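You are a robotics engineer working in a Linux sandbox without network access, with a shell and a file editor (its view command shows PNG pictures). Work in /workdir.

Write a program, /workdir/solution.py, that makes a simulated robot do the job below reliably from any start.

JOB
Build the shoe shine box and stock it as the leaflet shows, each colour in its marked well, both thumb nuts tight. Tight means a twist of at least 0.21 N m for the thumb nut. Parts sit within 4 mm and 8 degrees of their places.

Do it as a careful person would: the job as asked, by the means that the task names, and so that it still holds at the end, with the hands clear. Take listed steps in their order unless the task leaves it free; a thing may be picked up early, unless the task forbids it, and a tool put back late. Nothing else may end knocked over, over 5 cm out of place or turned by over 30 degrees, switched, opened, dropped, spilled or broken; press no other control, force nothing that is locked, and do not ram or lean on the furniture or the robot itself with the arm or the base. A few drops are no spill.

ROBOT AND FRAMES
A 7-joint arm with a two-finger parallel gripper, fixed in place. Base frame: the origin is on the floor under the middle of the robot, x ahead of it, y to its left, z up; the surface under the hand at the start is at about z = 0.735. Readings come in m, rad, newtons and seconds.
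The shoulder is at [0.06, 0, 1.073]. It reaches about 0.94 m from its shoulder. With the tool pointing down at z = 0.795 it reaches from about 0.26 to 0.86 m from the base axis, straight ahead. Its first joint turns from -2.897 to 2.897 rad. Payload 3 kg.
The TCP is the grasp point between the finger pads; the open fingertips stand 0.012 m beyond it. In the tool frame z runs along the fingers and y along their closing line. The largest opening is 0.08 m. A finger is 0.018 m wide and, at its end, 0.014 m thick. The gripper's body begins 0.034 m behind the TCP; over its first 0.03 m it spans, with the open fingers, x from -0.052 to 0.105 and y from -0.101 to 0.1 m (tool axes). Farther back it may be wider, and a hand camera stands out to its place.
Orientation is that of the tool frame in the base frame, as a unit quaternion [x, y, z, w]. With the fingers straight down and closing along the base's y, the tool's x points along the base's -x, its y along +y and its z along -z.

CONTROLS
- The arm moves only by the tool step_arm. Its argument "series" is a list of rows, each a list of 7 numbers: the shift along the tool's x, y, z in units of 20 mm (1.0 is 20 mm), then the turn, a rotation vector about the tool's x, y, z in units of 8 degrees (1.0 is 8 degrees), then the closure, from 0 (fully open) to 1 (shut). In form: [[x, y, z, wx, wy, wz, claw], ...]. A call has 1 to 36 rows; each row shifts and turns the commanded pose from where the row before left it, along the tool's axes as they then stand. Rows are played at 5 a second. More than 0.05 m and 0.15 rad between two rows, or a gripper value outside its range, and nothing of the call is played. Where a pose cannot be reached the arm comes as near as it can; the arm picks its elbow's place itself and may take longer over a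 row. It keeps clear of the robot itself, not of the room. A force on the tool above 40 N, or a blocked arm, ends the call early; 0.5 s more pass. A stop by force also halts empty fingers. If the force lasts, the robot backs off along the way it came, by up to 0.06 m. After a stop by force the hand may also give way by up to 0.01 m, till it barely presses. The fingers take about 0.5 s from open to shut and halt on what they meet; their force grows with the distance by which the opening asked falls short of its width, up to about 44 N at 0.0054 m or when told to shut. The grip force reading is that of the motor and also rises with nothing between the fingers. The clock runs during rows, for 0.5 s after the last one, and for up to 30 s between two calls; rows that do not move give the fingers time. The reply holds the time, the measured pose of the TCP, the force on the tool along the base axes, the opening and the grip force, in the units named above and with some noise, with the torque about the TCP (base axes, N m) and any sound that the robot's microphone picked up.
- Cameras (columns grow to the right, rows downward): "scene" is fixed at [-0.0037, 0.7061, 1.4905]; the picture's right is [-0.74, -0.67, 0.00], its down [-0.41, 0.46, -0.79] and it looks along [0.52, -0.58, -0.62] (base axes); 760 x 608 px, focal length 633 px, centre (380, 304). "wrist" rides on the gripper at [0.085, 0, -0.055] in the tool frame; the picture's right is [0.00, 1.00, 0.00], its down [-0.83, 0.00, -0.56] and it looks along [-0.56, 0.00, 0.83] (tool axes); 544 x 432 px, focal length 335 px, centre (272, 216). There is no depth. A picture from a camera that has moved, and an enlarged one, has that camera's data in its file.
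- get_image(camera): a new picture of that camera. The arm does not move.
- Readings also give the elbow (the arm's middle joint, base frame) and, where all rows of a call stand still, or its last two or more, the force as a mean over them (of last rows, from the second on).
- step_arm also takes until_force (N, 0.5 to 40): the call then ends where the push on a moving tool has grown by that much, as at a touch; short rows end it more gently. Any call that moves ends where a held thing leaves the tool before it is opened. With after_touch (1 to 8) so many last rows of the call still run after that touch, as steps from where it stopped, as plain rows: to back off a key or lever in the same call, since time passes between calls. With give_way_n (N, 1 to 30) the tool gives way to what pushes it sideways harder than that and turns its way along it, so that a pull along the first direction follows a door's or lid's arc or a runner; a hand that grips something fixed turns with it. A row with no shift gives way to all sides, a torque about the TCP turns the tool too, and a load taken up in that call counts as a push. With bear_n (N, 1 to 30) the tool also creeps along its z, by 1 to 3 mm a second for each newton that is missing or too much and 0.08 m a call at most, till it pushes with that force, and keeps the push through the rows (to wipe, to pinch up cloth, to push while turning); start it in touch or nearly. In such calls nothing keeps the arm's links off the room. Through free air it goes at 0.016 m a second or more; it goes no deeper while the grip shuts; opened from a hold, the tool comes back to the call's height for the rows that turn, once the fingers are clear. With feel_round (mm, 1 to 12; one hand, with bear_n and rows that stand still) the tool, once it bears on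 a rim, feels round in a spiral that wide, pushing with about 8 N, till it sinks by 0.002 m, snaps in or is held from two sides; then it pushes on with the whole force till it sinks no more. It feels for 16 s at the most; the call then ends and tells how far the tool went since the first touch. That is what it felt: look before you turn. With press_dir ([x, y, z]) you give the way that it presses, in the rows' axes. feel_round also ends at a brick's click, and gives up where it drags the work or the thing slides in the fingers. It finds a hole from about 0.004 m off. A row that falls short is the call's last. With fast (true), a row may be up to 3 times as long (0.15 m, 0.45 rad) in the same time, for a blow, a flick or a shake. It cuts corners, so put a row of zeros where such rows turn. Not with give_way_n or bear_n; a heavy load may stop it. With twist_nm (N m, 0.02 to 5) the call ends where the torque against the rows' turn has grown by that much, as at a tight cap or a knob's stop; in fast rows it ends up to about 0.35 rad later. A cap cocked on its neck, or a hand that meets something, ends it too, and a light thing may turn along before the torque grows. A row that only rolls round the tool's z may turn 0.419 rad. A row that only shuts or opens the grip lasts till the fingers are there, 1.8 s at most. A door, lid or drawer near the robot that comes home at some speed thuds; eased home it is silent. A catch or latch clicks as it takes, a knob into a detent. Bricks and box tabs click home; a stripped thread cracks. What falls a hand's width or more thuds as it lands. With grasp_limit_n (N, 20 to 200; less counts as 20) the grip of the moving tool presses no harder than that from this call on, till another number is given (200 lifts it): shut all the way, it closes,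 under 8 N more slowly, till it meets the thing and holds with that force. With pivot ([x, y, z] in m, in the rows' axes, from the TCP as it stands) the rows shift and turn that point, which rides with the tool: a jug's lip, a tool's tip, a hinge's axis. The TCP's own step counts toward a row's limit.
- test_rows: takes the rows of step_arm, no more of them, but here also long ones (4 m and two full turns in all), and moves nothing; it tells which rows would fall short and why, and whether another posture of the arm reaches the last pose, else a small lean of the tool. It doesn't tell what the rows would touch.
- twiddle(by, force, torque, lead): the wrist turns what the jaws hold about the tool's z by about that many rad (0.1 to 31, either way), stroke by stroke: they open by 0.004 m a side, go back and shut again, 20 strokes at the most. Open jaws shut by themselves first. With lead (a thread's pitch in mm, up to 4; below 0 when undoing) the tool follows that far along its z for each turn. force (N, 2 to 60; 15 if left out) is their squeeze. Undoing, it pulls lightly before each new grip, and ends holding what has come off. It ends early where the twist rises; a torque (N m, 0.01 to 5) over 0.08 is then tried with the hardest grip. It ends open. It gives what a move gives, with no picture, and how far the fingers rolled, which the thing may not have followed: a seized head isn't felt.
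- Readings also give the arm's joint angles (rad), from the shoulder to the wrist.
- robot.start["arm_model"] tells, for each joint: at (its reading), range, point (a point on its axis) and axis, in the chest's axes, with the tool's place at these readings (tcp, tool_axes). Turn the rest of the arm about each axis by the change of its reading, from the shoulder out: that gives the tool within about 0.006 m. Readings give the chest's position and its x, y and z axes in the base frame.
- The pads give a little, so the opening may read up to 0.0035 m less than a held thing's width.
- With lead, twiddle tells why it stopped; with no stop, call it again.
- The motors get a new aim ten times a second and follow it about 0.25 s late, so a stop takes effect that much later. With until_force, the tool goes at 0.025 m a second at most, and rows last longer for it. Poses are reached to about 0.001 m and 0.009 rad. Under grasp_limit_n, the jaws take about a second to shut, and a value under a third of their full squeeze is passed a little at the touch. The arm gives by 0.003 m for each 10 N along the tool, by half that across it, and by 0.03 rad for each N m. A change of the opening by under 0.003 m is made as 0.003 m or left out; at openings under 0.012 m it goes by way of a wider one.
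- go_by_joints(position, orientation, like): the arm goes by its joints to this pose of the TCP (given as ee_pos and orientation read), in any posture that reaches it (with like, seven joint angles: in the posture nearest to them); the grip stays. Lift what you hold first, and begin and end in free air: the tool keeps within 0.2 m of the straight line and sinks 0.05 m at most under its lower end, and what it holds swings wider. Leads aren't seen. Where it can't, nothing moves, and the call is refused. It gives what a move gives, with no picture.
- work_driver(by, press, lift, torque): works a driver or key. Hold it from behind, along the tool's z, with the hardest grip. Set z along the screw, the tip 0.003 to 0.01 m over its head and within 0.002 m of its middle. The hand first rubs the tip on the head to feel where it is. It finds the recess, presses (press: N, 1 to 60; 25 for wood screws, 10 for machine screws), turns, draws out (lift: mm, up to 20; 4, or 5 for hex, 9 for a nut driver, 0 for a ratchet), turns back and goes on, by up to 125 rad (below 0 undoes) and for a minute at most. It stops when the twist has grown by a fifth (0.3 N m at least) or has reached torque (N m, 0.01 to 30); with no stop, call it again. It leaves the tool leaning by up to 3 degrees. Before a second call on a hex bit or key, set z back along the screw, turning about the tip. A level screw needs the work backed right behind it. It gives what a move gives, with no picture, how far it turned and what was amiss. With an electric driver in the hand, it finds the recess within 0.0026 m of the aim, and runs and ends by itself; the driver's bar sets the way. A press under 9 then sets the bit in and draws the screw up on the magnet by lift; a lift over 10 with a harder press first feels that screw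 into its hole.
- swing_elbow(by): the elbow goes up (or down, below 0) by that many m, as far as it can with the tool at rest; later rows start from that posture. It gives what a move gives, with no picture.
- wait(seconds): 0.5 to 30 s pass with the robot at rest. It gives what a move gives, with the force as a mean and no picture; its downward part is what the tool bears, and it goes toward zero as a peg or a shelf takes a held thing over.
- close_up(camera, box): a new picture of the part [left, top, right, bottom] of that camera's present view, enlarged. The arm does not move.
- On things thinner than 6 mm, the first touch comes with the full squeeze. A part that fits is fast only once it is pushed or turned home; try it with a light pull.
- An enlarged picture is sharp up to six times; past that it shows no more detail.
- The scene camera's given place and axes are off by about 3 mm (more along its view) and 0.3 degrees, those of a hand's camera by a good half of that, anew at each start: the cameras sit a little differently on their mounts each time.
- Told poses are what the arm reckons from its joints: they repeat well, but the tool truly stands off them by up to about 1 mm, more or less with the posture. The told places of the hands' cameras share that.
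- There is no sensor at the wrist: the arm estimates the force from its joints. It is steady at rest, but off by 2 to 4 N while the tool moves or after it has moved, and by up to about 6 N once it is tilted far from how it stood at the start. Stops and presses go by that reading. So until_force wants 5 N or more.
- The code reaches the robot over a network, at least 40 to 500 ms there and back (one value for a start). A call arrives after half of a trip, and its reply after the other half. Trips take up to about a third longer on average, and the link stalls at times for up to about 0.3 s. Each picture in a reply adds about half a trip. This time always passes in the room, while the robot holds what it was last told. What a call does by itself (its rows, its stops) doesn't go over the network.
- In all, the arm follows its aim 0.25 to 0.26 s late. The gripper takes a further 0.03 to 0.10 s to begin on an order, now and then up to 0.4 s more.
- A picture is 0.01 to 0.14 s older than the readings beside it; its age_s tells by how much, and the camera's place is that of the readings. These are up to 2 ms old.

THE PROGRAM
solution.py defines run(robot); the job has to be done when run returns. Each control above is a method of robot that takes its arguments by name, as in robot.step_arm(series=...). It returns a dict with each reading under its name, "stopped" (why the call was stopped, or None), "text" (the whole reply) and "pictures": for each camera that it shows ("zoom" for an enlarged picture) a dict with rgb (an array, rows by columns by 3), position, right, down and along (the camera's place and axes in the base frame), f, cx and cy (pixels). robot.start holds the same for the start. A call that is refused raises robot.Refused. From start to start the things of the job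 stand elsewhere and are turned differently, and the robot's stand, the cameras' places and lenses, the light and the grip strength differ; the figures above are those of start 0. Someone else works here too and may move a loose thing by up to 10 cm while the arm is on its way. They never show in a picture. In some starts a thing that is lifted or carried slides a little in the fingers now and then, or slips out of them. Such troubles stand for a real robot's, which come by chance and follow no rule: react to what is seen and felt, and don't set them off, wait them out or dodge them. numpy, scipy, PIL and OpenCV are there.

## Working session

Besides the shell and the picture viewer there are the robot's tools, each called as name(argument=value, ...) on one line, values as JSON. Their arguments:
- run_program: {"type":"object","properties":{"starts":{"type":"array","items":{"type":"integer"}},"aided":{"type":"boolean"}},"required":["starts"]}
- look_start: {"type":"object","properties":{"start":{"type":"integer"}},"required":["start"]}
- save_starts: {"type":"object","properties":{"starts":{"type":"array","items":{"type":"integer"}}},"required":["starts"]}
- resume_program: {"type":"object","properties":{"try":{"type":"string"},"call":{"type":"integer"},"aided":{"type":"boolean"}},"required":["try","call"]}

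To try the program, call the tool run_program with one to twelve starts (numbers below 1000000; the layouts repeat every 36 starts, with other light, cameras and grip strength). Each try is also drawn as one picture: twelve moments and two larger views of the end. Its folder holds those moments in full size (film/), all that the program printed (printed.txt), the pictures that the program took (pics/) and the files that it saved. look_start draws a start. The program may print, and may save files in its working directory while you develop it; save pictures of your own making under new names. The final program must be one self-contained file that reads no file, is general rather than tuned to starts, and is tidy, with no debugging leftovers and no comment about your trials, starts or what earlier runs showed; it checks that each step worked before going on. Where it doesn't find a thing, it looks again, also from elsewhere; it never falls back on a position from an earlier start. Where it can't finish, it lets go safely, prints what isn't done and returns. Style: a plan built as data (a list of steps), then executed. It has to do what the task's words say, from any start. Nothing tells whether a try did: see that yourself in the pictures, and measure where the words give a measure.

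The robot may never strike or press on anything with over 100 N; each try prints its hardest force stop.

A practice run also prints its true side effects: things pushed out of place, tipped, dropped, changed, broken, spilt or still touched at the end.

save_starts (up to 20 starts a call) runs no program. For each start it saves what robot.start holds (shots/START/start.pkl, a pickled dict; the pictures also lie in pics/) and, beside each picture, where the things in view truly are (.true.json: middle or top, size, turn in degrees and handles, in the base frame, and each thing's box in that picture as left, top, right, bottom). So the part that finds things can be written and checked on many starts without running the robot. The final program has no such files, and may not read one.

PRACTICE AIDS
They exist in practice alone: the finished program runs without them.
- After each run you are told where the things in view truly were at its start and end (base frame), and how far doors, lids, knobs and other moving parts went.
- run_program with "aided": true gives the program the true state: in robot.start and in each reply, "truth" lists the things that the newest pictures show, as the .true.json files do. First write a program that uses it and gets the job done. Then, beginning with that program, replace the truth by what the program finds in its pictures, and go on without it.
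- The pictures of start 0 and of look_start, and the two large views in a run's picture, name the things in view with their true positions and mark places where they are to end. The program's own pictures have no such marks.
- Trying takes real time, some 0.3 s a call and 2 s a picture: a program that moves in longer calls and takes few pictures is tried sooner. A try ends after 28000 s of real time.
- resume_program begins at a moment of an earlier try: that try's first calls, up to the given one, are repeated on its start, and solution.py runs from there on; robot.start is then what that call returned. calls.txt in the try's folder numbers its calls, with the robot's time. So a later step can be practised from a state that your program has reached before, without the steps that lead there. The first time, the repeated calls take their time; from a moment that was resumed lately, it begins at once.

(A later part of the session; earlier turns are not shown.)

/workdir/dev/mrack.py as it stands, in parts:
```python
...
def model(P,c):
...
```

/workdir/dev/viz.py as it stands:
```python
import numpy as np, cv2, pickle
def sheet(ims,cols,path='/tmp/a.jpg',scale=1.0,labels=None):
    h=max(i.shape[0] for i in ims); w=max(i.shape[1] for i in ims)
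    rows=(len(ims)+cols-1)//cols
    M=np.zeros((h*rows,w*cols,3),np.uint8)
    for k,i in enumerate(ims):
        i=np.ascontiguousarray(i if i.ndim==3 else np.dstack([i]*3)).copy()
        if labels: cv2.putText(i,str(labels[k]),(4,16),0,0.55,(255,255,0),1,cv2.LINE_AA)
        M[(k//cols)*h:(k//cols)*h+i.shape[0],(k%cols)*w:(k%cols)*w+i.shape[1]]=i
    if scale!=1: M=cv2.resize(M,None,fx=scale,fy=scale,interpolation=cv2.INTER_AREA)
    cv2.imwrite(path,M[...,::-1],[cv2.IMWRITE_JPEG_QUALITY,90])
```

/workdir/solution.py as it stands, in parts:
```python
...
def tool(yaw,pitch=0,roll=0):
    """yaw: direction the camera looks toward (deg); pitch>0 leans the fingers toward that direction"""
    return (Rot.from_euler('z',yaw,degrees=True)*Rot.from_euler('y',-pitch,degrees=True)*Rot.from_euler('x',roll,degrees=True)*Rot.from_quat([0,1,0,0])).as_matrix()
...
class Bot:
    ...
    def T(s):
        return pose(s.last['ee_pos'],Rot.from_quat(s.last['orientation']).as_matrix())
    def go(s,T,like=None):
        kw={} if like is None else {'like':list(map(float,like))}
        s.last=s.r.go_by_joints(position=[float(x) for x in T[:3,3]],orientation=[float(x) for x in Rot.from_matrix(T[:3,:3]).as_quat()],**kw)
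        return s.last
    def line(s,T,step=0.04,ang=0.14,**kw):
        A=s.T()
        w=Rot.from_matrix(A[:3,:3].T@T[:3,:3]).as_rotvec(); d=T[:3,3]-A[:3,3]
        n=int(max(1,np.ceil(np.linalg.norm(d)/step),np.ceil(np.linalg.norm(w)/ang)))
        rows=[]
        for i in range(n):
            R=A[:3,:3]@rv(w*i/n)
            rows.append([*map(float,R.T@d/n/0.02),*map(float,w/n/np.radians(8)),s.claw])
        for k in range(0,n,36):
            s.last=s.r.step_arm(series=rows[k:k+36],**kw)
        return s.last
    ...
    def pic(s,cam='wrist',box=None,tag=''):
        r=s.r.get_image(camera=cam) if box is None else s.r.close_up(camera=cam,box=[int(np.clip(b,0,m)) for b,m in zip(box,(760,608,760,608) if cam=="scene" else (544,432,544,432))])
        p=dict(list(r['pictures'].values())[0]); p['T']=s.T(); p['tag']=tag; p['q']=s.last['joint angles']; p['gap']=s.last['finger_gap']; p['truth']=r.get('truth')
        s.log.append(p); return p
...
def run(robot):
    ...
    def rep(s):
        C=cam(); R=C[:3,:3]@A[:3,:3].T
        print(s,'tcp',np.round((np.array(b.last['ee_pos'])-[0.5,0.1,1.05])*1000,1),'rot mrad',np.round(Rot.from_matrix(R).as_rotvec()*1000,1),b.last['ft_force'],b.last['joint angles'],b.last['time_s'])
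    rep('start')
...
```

View /tmp/a.jpg

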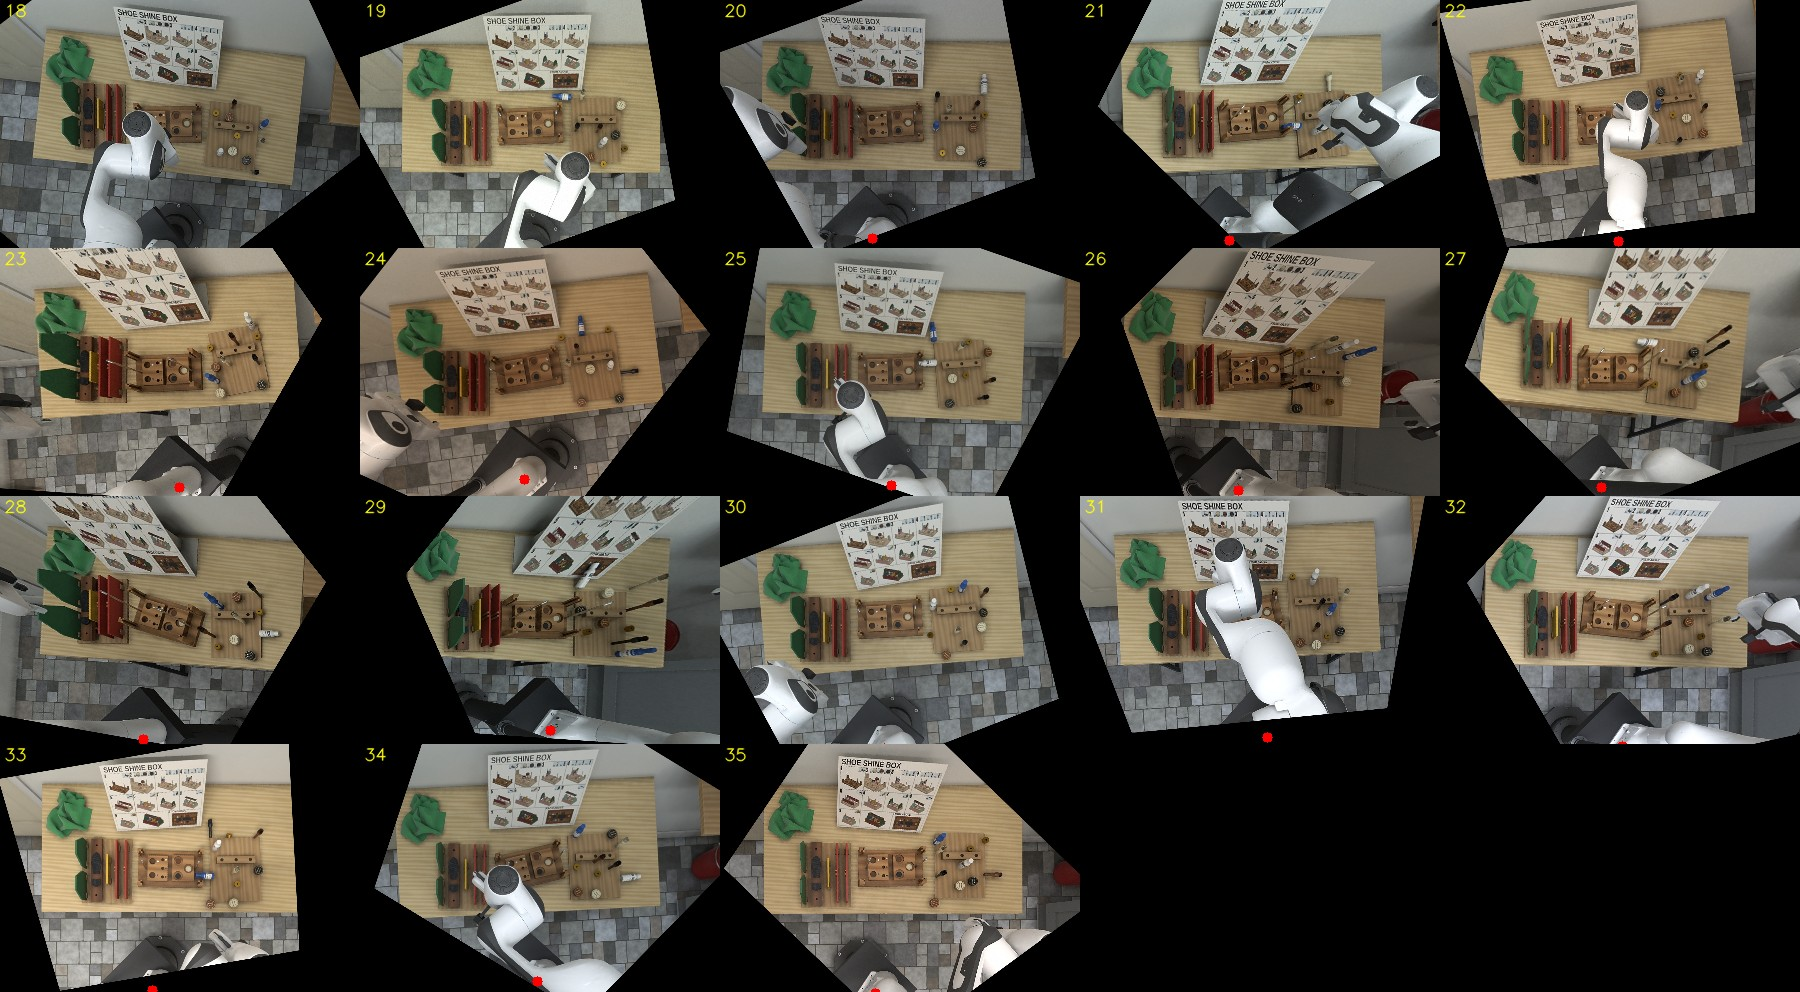

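```bash
mkdir -p /workdir/src && cd /workdir/src && cat > a_head.py <<'EOF'
"""Builds and stocks the shoe shine box in the order of its leaflet.

Every thing is a known shape whose pose is fitted to the hand camera's pictures. Grasps are chosen by sampling
and checked for reach and clearance; a part is aligned by eye just above its place and then set down by touch.
Lengths are in metres, angles in radians, poses are 4 x 4 matrices in the base frame.
"""
from collections import namedtuple
from dataclasses import dataclass, field

import cv2
import numpy as np
from scipy.optimize import linear_sum_assignment
from scipy.spatial.transform import Rotation

MM = 0.001
DEG = np.pi / 180
TABLE = 0.735
X, Y, Z = np.eye(3)


class Trouble(Exception):
    """A step did not go as meant; it may be tried again."""


# ---------------------------------------------------------------------------------------------- geometry

def unit(v):
    return v / np.maximum(np.linalg.norm(v, axis=-1, keepdims=True), 1e-12)


def turn(vector):
    """Rotation matrices of rotation vectors."""
    vector = np.asarray(vector, float)
    return Rotation.from_rotvec(vector.reshape(-1, 3)).as_matrix().reshape(vector.shape[:-1] + (3, 3))


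def turn_vector(R):
    return Rotation.from_matrix(R.reshape(-1, 3, 3)).as_rotvec().reshape(R.shape[:-2] + (3,))


def pose(p=(0, 0, 0), R=np.eye(3)):
    p, R = np.asarray(p, float), np.asarray(R, float)
    T = np.zeros(np.broadcast_shapes(p.shape[:-1], R.shape[:-2]) + (4, 4))
    T[..., :3, :3], T[..., :3, 3], T[..., 3, 3] = R, p, 1
    return T


def spin(angle, axis=Z):
    return pose(R=turn(np.multiply.outer(angle, axis)))


def flat(x, y, yaw, z=TABLE):
    return pose(np.stack(np.broadcast_arrays(x, y, z), -1)) @ spin(yaw)


def inverse(T):
    R = np.swapaxes(T[..., :3, :3], -1, -2)
    return pose(-(R @ T[..., :3, 3:])[..., 0], R)


def carry(T, points):
    """Points (n, 3) of a frame, expressed in the frame's parent."""
    return points @ np.swapaxes(T[..., :3, :3], -1, -2) + T[..., None, :3, 3]


def place(T, point):
    return T[..., :3, :3] @ np.asarray(point, float) + T[..., :3, 3]


def shifted(T, by):
    return pose(by) @ T


def nudged(T, step):
    """The pose moved by a shift and a rotation vector, both in its own axes."""
    return T @ pose(step[..., :3], turn(step[..., 3:]))


def between(A, B, share):
    share = np.asarray(share, float)[..., None]
    return pose(A[:3, 3] + share * (B[:3, 3] - A[:3, 3]), A[:3, :3] @ turn(share * turn_vector(A[:3, :3].T @ B[:3, :3])))


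def gap_between(A, B):
    """Distance and angle from one pose to another."""
    return np.linalg.norm(A[:3, 3] - B[:3, 3]), np.linalg.norm(turn_vector(A[:3, :3].T @ B[:3, :3]))


def heading(v):
    return np.arctan2(v[..., 1], v[..., 0])


def level(angle):
    return np.stack([np.cos(angle), np.sin(angle), np.zeros_like(angle)], -1)


def angle_between(a, b):
    return np.arccos(np.clip((unit(a) * unit(b)).sum(-1), -1, 1))


def tip_onto(a, b):
    """The smallest rotation that takes direction a to direction b."""
    return turn(unit(np.cross(a, b) + 1e-9 * Y) * angle_between(a, b)[..., None])


def grid(*axes):
    return [a.ravel() for a in np.meshgrid(*axes, indexing="ij")]


def around(count):
    return np.arange(count) * 2 * np.pi / count


def tool_axes(yaw, lean=0.0):
    """Fingers down, the camera looking towards yaw, the fingertips swung that way by lean."""
    return turn(np.multiply.outer(yaw, Z)) @ turn(np.multiply.outer(np.pi - lean, Y))

EOF
cat > c_arm.py <<'EOF'

# ---------------------------------------------------------------------------------------------- the arm

class Chain:
    """Kinematics of the arm, for many postures at once."""

    REST = np.array([0, 0, 0, 2.2, 0, 1.0, 0])

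    def __init__(self, model, chest):
        self.at, self.axes = np.array(model["at"]), unit(np.array(model["axis"]))
        self.points = np.array(model["point"]) + chest
        self.low, self.high = np.array(model["range"]).T
        self.tool = pose(np.array(model["tcp"]) + chest, Rotation.from_matrix(np.transpose(model["tool_axes"])).as_matrix())
        self.shoulder = self.points[0]
        self.cross = np.cross(np.eye(3), self.axes[:, None])

    def forward(self, q):
        """Tool poses, and each joint's point and axis."""
        R, p = np.tile(np.eye(3), (len(q), 1, 1)), np.zeros((len(q), 3))
        points, axes = [], []
        for K, point, axis, angle in zip(self.cross, self.points, self.axes, (q - self.at).T[..., None, None]):
            points.append(R @ point + p)
            axes.append(R @ axis)
            R = R @ (np.eye(3) + np.sin(angle) * K + (1 - np.cos(angle)) * (K @ K))
            p = points[-1] - R @ point
        return pose(p, R) @ self.tool, np.stack(points, 1), np.stack(axes, 1)

    def solve(self, goals, q, rounds=25, relax=0.0):
        """Postures near q that reach the goals, and which of them do. Relax keeps the joints off their stops."""
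        q = np.array(np.broadcast_to(q, (len(goals), 7)))
        for left in range(rounds, -1, -1):
            T, points, axes = self.forward(q)
            spins = 0.3 * turn_vector(goals[:, :3, :3] @ np.swapaxes(T[:, :3, :3], 1, 2))
            error = np.concatenate([goals[:, :3, 3] - T[:, :3, 3], spins], 1)
            if left == 0:
                return q, np.linalg.norm(error, axis=1) < 0.5 * MM
            J = np.concatenate([np.cross(axes, T[:, None, :3, 3] - points), 0.3 * axes], 2)
            pull = np.maximum(self.low + 0.5 - q, 0) - np.maximum(q - self.high + 0.5, 0)
            pull[:, 2] -= 0.3 * q[:, 2]
            pull *= relax * (left > 5)
            rest = error - np.einsum("nij,ni->nj", J, pull)
            step = pull + (J @ np.linalg.solve(np.swapaxes(J, 1, 2) @ J + 2e-4 * np.eye(6), rest[..., None]))[..., 0]
            q = np.clip(q + step / np.maximum(1, np.abs(step).max(1, keepdims=True) / 0.4), self.low, self.high)

    def postures(self, goals):
        """An elbow-up posture for each goal, and how far its joints keep from their stops (below 0: no reach)."""
        best, room = np.zeros((len(goals), 7)), np.full(len(goals), -1.0)
        for roll in (0.0, 1.5, -1.5):
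            todo = np.flatnonzero(room < 0.25)
            if len(todo) == 0:
                break
            q = np.tile(self.REST, (len(todo), 1))
            q[:, 0], q[:, 4] = heading(place(goals[todo], -0.2 * Z) - self.shoulder), roll
            off = np.swapaxes(self.forward(q)[0][:, :3, :3], 1, 2) @ goals[todo, :3, :3]
            twist = np.arctan2(off[:, 1, 0] - off[:, 0, 1], off[:, 0, 0] + off[:, 1, 1])
            middle = (self.low[6] + self.high[6]) / 2
            q[:, 6] = (twist - middle + np.pi) % (2 * np.pi) - np.pi + middle
            q, reached = self.solve(goals[todo], q, 30, relax=0.4)
            found = np.where(reached, self.room(q), -1)
            better = found > room[todo]
            best[todo[better]], room[todo[better]] = q[better], found[better]
        return best, room

    def room(self, q):
        """The least angle left to a stop; a nearly straight elbow and a far swung one count as stops."""
        stops = np.minimum(q - self.low, self.high - q).min(-1)
        return np.minimum.reduce([stops, q[..., 3] - 0.55, 1.9 - np.abs(q[..., 2]), 1.9 - np.abs(q[..., 4]) + 0.6])


class Arm:
    """Moves the tool to poses. Rows are steps from the commanded pose, so that pose is kept beside the measured one."""

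    def __init__(self, robot):
        self.robot = robot
        self.chain = Chain(robot.start["arm_model"], np.round(robot.start["chest position"], 3))
        self.claw = 1 - robot.start["finger_gap"] / OPEN
        self.note(robot.start)
        self.aim = self.tool

    def note(self, reply):
        self.reply = reply
        self.q, self.gap = np.array(reply["joint angles"]), reply["finger_gap"]
        self.force = np.array(reply.get("mean force", reply["ft_force"]))
        told = Rotation.from_quat(reply["orientation"]).as_matrix()
        finer = self.chain.forward(self.q[None])[0][0, :3, :3]
        self.tool = pose(reply["ee_pos"], finer if np.abs(finer - told).max() < 0.004 else told)
        return reply["stopped"]

    def call(self, control, **arguments):
        try:
            return self.note(getattr(self.robot, control)(**arguments))
        except self.robot.Refused as refusal:
            raise Trouble(f"{control} was refused: {refusal}") from None

    def follow(self, poses, **options):
        """Plays one row for each pose; returns why it stopped early, if it did."""
        for first in range(0, len(poses), 36):
            rows = []
            for T in poses[first:first + 36]:
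                step = inverse(self.aim) @ T
                rows.append([*(step[:3, 3] / 0.02).tolist(), *(turn_vector(step[:3, :3]) / (8 * DEG)).tolist(), self.claw])
                self.aim = T
            try:
                stopped = self.call("step_arm", series=rows, **options)
            finally:
                distance, angle = gap_between(self.aim, self.tool)
                if distance > 2.5 * MM or angle > 0.02:
                    self.aim = self.tool
            if stopped:
                self.aim = self.tool
                return stopped
        return None

    def move(self, goal, stride=0.03, rest=0, **options):
        """A straight move, eased in and out where it is long."""
        distance, angle = gap_between(self.aim, goal)
        count = int(np.ceil(max(distance / stride, angle / 0.12, 1)))
        shares = np.arange(1, count + 1) / count
        if stride > 0.01 and distance > 0.015:
            shares = np.concatenate([[0.35 / count], shares[:-1], [1 - 0.3 / count, 1]])
        return self.follow(between(self.aim, goal, np.append(shares, np.ones(rest))), **options)

    def jump(self, q):
        """Goes to a posture by the joints."""
        goal = self.chain.forward(q[None])[0][0]
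        stopped = self.call("go_by_joints", position=goal[:3, 3].tolist(), like=q.tolist(),
                            orientation=Rotation.from_matrix(goal[:3, :3]).as_quat().tolist())
        self.aim = self.tool if stopped or gap_between(goal, self.tool)[0] > 2.5 * MM else goal
        return stopped

    def grip(self, gap, rows=1, **options):
        self.claw = float(np.clip(1 - gap / OPEN, 0, 1))
        return self.follow([self.aim] * rows, **options)

    def pause(self, seconds=0.5):
        self.call("wait", seconds=seconds)

EOF
cd ../dev; cat > e4.py <<'EOF'
import pickle
OPEN=0.08
def run(robot):
    arm=Arm(robot); log=[]
    def look(target,yaw,elev,dist):
        R=tool_axes(yaw,elev-34.2*DEG)
        return pose(np.array(target)-dist*(R@[-0.562,0,0.827])-R@[0.085,0,-0.055],R)
    def pic(tag,box=None):
        r=robot.get_image(camera='wrist') if box is None else robot.close_up(camera='wrist',box=box)
        p=dict(list(r['pictures'].values())[0]); p.update(T=arm.tool,tag=tag,gap=arm.gap,q=arm.q,truth=r.get('truth')); log.append(p)
    def go(T,tag):
        q,room=arm.chain.postures(T[None])
        if room[0]<0.03: print('no reach',tag,room); return False
        try: arm.jump(q[0])
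        except Trouble as e: print(tag,e); return False
        arm.pause()
        if np.abs(arm.q-q[0]).max()>0.05: print('posture differs',tag,np.round(arm.q-q[0],2))
        return True
    b=[t for t in robot.start['truth'] if t['name']=='shine box base'][0]
    B=flat(*b['centre'][:2],b['yaw']*DEG); sh=arm.chain.shoulder; by=b['yaw']*DEG
    a0=heading(arm.tool[:3,3]-sh)
    arm.move(shifted(arm.tool,(1.15-arm.tool[2,3])*Z))
    for da in (0,-40,40):
        a=a0+da*DEG
        if go(look([*(sh+0.58*level(a))[:2],TABLE],a,20*DEG,0.58),'sweep'): pic('sweep')
    for u in (-0.37,):
        c=place(B,[u,0,0.03]); a=heading(c-sh)
        for dy,el in ((0,30),(40,12),(-55,15)):
            if go(look(c,a+dy*DEG,el*DEG,0.42),'rack'):
                pic('rack'); pic('rackz',[120,70,424,312])
    c=place(B,[0,0,0.03])
    for dy,el in ((180,30),(90,5),(90,45),(0,30)):
        if go(look(c,by+dy*DEG,el*DEG,0.30),'base'):
            pic('base'); pic('basez',[136,108,408,324])
    for u,v,dy,el in ((0.3,0,-45,30),(0.33,0.12,0,25),(0.33,-0.1,0,5),(0.35,0.0,45,25),(0.2,0.1,20,10)):
        c=place(B,[u,v,0.02]); a=heading(c-sh)
        if go(look(c,a+dy*DEG,el*DEG,0.42),'stock'):
            pic('stock')
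            for x in (0,272):
                for y in (0,216): pic('stockz',[x,y,x+272,y+216])
    pickle.dump(log,open('log.pkl','wb'))
EOF
cat ../src/a_head.py ../src/c_arm.py e4.py > ../solution.py; df -h /workdir | tail -1
```

```text
/dev/vda        252G  1.7G   80G   3% /
```

run_program(starts=[1,13], aided=true)

```text
start 1: the program ran to its end; ended at 69 s after 73 calls; force stops 0; side effects: none; picture: runs/010_start1/film.png
truly, at the start (base frame, m): shine box base middle [0.366, 0.459, 0.818], turned -40.0 degrees; green end panel middle [0.049, 0.746, 0.805], turned 43.0 degrees; red side panel middle [0.215, 0.685, 0.769], turned 43.0 degrees; green end panel middle [0.164, 0.854, 0.805], turned 43.0 degrees; red side panel middle [0.245, 0.652, 0.769], turned 43.0 degrees; yellow divider middle [0.187, 0.714, 0.769], turned 43.0 degrees; foot rest middle [0.146, 0.758, 0.762], turned 43.0 degrees; black polish tin middle [0.579, 0.084, 0.753], turned 29.0 degrees; black dauber middle [0.713, 0.146, 0.779], turned -135.0 degrees; brown polish tin middle [0.529, 0.206, 0.753], turned 140.0 degrees; brown dauber middle [0.537, 0.33, 0.787], turned -168.0 degrees; cream polish tin middle [0.431, 0.183, 0.75], turned 46.0 degrees; cream dauber middle [0.785, 0.171, 0.746], turned -135.0 degrees; blue bottle middle [0.658, 0.197, 0.789], turned 62.0 degrees; white bottle middle [0.727, 0.439, 0.75], turned -47.0 degrees; thumb nut middle [0.571, 0.27, 0.751], turned -68.0 degrees
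truly, at the end (base frame, m): shine box base middle [0.366, 0.459, 0.818], turned -40.0 degrees; green end panel middle [0.049, 0.746, 0.805], turned 43.0 degrees; red side panel middle [0.215, 0.685, 0.769], turned 43.0 degrees; green end panel middle [0.164, 0.854, 0.805], turned 43.0 degrees; red side panel middle [0.245, 0.652, 0.769], turned 43.0 degrees; yellow divider middle [0.187, 0.714, 0.769], turned 43.0 degrees; foot rest middle [0.146, 0.758, 0.762], turned 43.0 degrees; black polish tin middle [0.579, 0.084, 0.753], turned 29.0 degrees; black dauber middle [0.713, 0.146, 0.779], turned -135.0 degrees; brown polish tin middle [0.529, 0.206, 0.753], turned 140.0 degrees; brown dauber middle [0.537, 0.33, 0.787], turned -168.0 degrees; cream polish tin middle [0.431, 0.183, 0.75], turned 46.0 degrees; cream dauber middle [0.785, 0.171, 0.746], turned -135.0 degrees; blue bottle middle [0.658, 0.197, 0.789], turned 62.0 degrees; white bottle middle [0.727, 0.439, 0.75], turned -47.0 degrees; thumb nut middle [0.571, 0.27, 0.751], turned -68.0 degrees
posture differs rack [-0.08  0.    0.09 -0.   -0.01  0.01  0.01]

start 13: the program ran to its end; ended at 66 s after 66 calls; force stops 0; side effects: none; picture: runs/010_start13/film.png
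truly, at the start (base frame, m): shine box base middle [0.527, 0.388, 0.818], turned -46.0 degrees; green end panel middle [0.118, 0.605, 0.805], turned 47.0 degrees; red side panel middle [0.287, 0.554, 0.769], turned 47.0 degrees; green end panel middle [0.226, 0.72, 0.805], turned 47.0 degrees; red side panel middle [0.36, 0.491, 0.742], turned -133.0 degrees; yellow divider middle [0.258, 0.581, 0.769], turned 47.0 degrees; foot rest middle [0.214, 0.622, 0.762], turned 47.0 degrees; black polish tin middle [0.839, 0.062, 0.751], turned -34.0 degrees; black dauber middle [0.882, 0.175, 0.787], turned -161.0 degrees; brown polish tin middle [0.527, 0.092, 0.751], turned 11.0 degrees; brown dauber middle [0.817, 0.335, 0.746], turned 134.0 degrees; cream polish tin middle [0.631, 0.028, 0.753], turned 32.0 degrees; cream dauber middle [0.601, 0.184, 0.787], turned -154.0 degrees; blue bottle middle [0.657, 0.207, 0.789], turned -62.0 degrees; white bottle middle [0.817, 0.202, 0.789], turned -126.0 degrees; thumb nut middle [0.626, 0.108, 0.751], turned 42.0 degrees
truly, at the end (base frame, m): shine box base middle [0.527, 0.388, 0.818], turned -46.0 degrees; green end panel middle [0.118, 0.605, 0.805], turned 47.0 degrees; red side panel middle [0.287, 0.554, 0.769], turned 47.0 degrees; green end panel middle [0.226, 0.72, 0.805], turned 47.0 degrees; red side panel middle [0.36, 0.491, 0.742], turned -133.0 degrees; yellow divider middle [0.258, 0.581, 0.769], turned 47.0 degrees; foot rest middle [0.214, 0.622, 0.762], turned 47.0 degrees; black polish tin middle [0.839, 0.062, 0.751], turned -34.0 degrees; black dauber middle [0.882, 0.175, 0.787], turned -161.0 degrees; brown polish tin middle [0.527, 0.092, 0.751], turned 11.0 degrees; brown dauber middle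 [0.817, 0.335, 0.746], turned 134.0 degrees; cream polish tin middle [0.631, 0.028, 0.753], turned 32.0 degrees; cream dauber middle [0.601, 0.184, 0.787], turned -154.0 degrees; blue bottle middle [0.657, 0.207, 0.789], turned -62.0 degrees; white bottle middle [0.817, 0.202, 0.789], turned -126.0 degrees; thumb nut middle [0.626, 0.108, 0.751], turned 42.0 degrees
posture differs rack [-0.04 -0.    0.06  0.   -0.03  0.    0.02]
posture differs base [-0.05  0.    0.05 -0.   -0.02  0.    0.01]
no reach stock [-1.]
```

```bash
cd /workdir; ls runs | tail -3; du -sh runs/010*; cat runs/010*/printed.txt runs/011*/printed.txt; ls -la --time-style=full-iso runs/01[01]*/log.pkl
```

```text
009_start0
010_start1
010_start13
47M	runs/010_start1
43M	runs/010_start13
posture differs rack [-0.08  0.    0.09 -0.   -0.01  0.01  0.01]
posture differs rack [-0.04 -0.    0.06  0.   -0.03  0.    0.02]
posture differs base [-0.05  0.    0.05 -0.   -0.02  0.    0.01]
no reach stock [-1.]
-rw-r--r-- 1 agent agent 29729284 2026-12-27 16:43:34.384536049 +0000 runs/010_start1/log.pkl
-rw-r--r-- 1 agent agent 26190228 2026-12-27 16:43:32.860535985 +0000 runs/010_start13/log.pklcat: 'runs/011*/printed.txt': No such file or directory
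```

```bash
cd /workdir/dev; python3 - <<'EOF'
from viz import *
L=pickle.load(open('../runs/010_start1/log.pkl','rb'))
S=[p for p in L if p['tag'] in('sweep','rack','stock')]+[p for p in L if p['tag']=='base'][:1]
sheet([p['rgb'] for p in S],4,labels=[p['tag'] for p in S],scale=0.9)
# exposure of tiles against the full picture
for i,p in enumerate(L):
    if p['tag']=='stock':
        print([np.round(L[i+1+k]['rgb'].mean((0,1))/p['rgb'][y:y+216,x:x+272].mean((0,1)),2).tolist() for k,(x,y) in enumerate([(0,0),(0,216),(272,0),(272,216)])],p['rgb'].mean().round())
EOF
```

```text
[[0.93, 0.93, 0.93], [0.87, 0.87, 0.87], [0.9, 0.89, 0.89], [1.01, 1.01, 1.01]] 101.0
[[0.97, 0.97, 0.97], [1.01, 1.01, 1.02], [1.03, 1.03, 1.03], [1.05, 1.05, 1.05]] 95.0
[[0.94, 0.94, 0.94], [0.89, 0.89, 0.88], [0.9, 0.9, 0.9], [0.92, 0.92, 0.92]] 105.0
[[0.93, 0.93, 0.93], [0.98, 0.98, 0.98], [0.95, 0.95, 0.95], [1.04, 1.04, 1.04]] 93.0
[[1.09, 1.09, 1.1], [1.1, 1.1, 1.11], [1.15, 1.15, 1.15], [1.1, 1.1, 1.1]] 94.0
```

View /tmp/a.jpg

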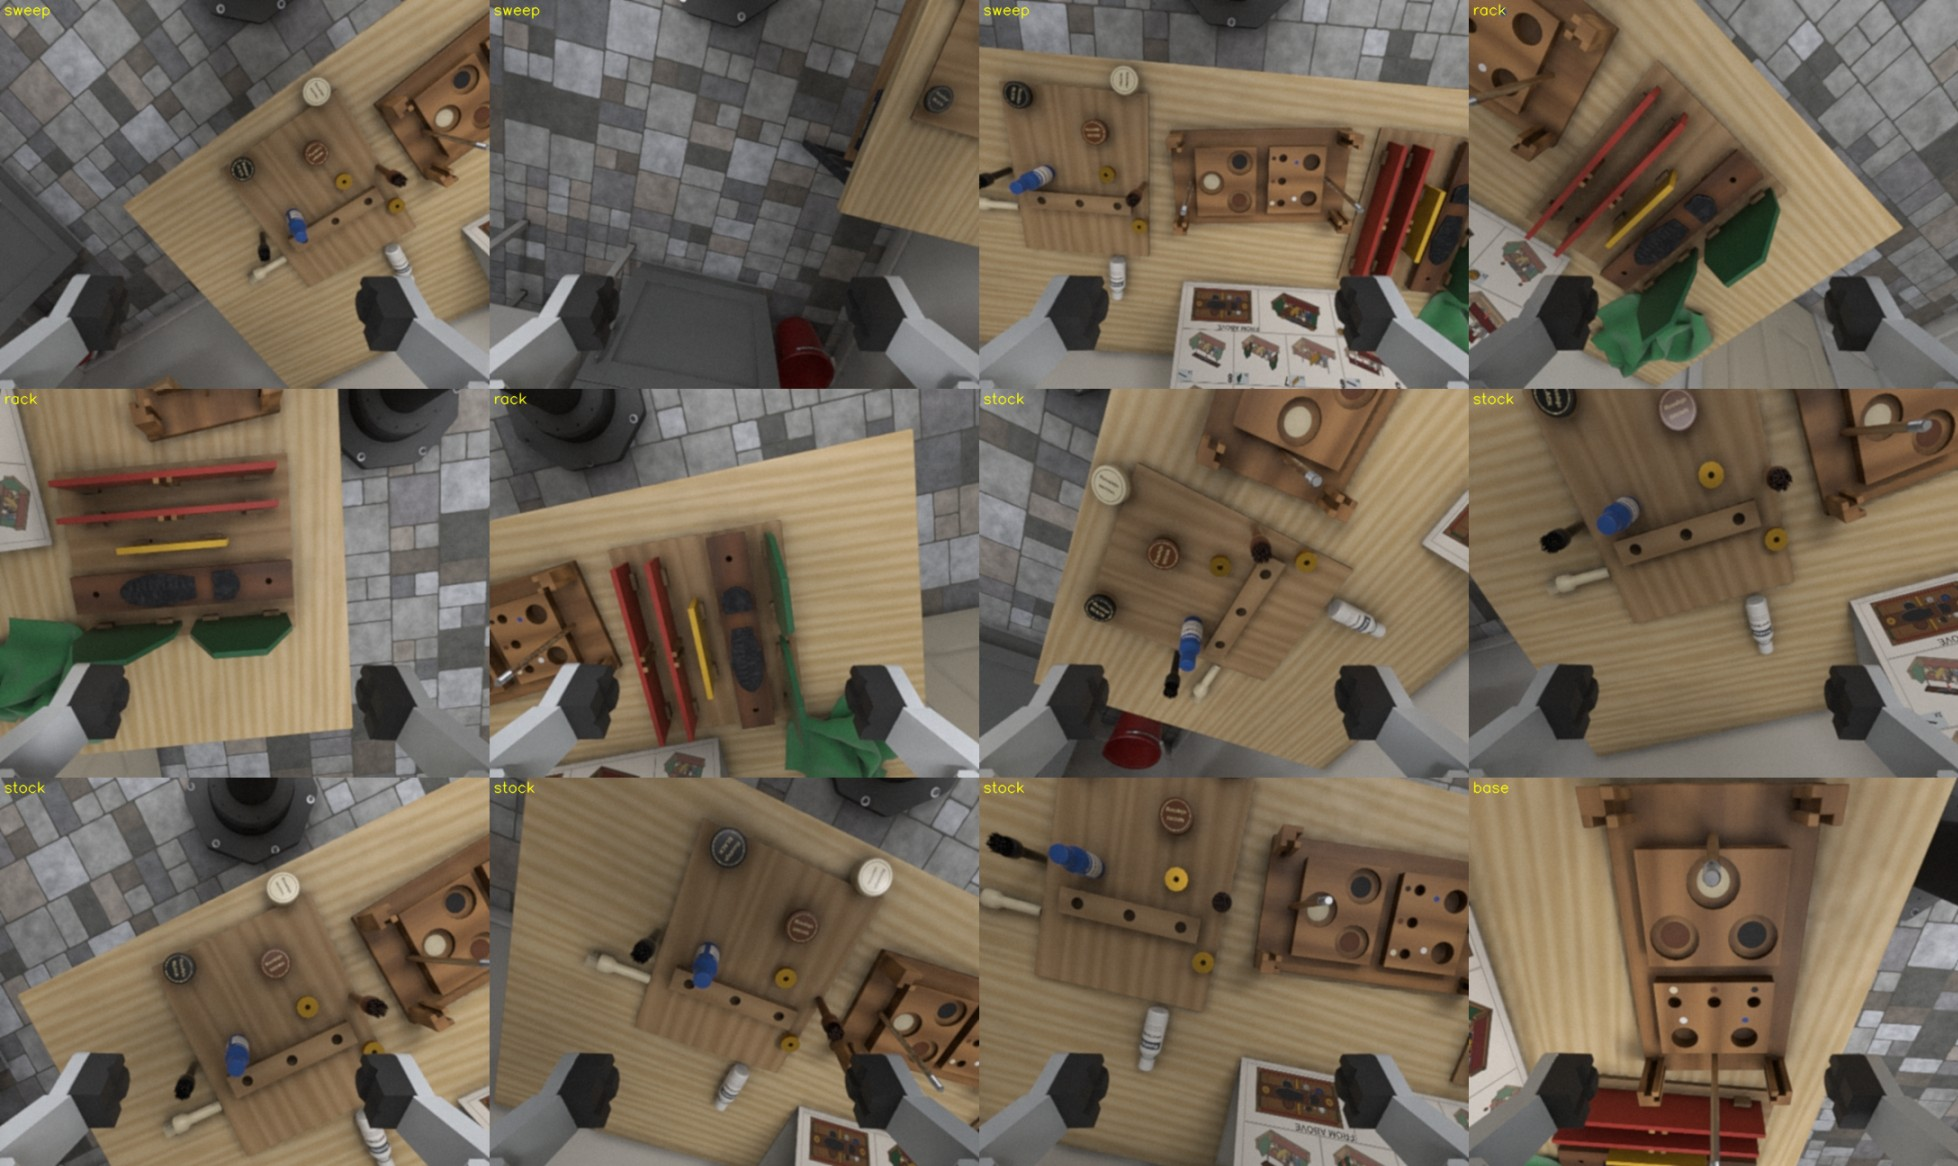

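```bash
cd /workdir/dev; python3 - <<'EOF'
s=open('e4.py').read()
s=s.replace("        if go(look(c,a+dy*DEG,el*DEG,0.42),'stock'):","        if any(go(look(c,a+dy*DEG,(el+k)*DEG,0.42),'stock') for k in (0,10,20)):")
s=s.replace("print('no reach',tag,room); ","").replace("> 0.05","> 0.3").replace(">0.05",">0.3")
open('e4.py','w').write(s)
EOF
cat ../src/a_head.py ../src/c_arm.py e4.py > ../solution.py
```

```text
(no output)
```

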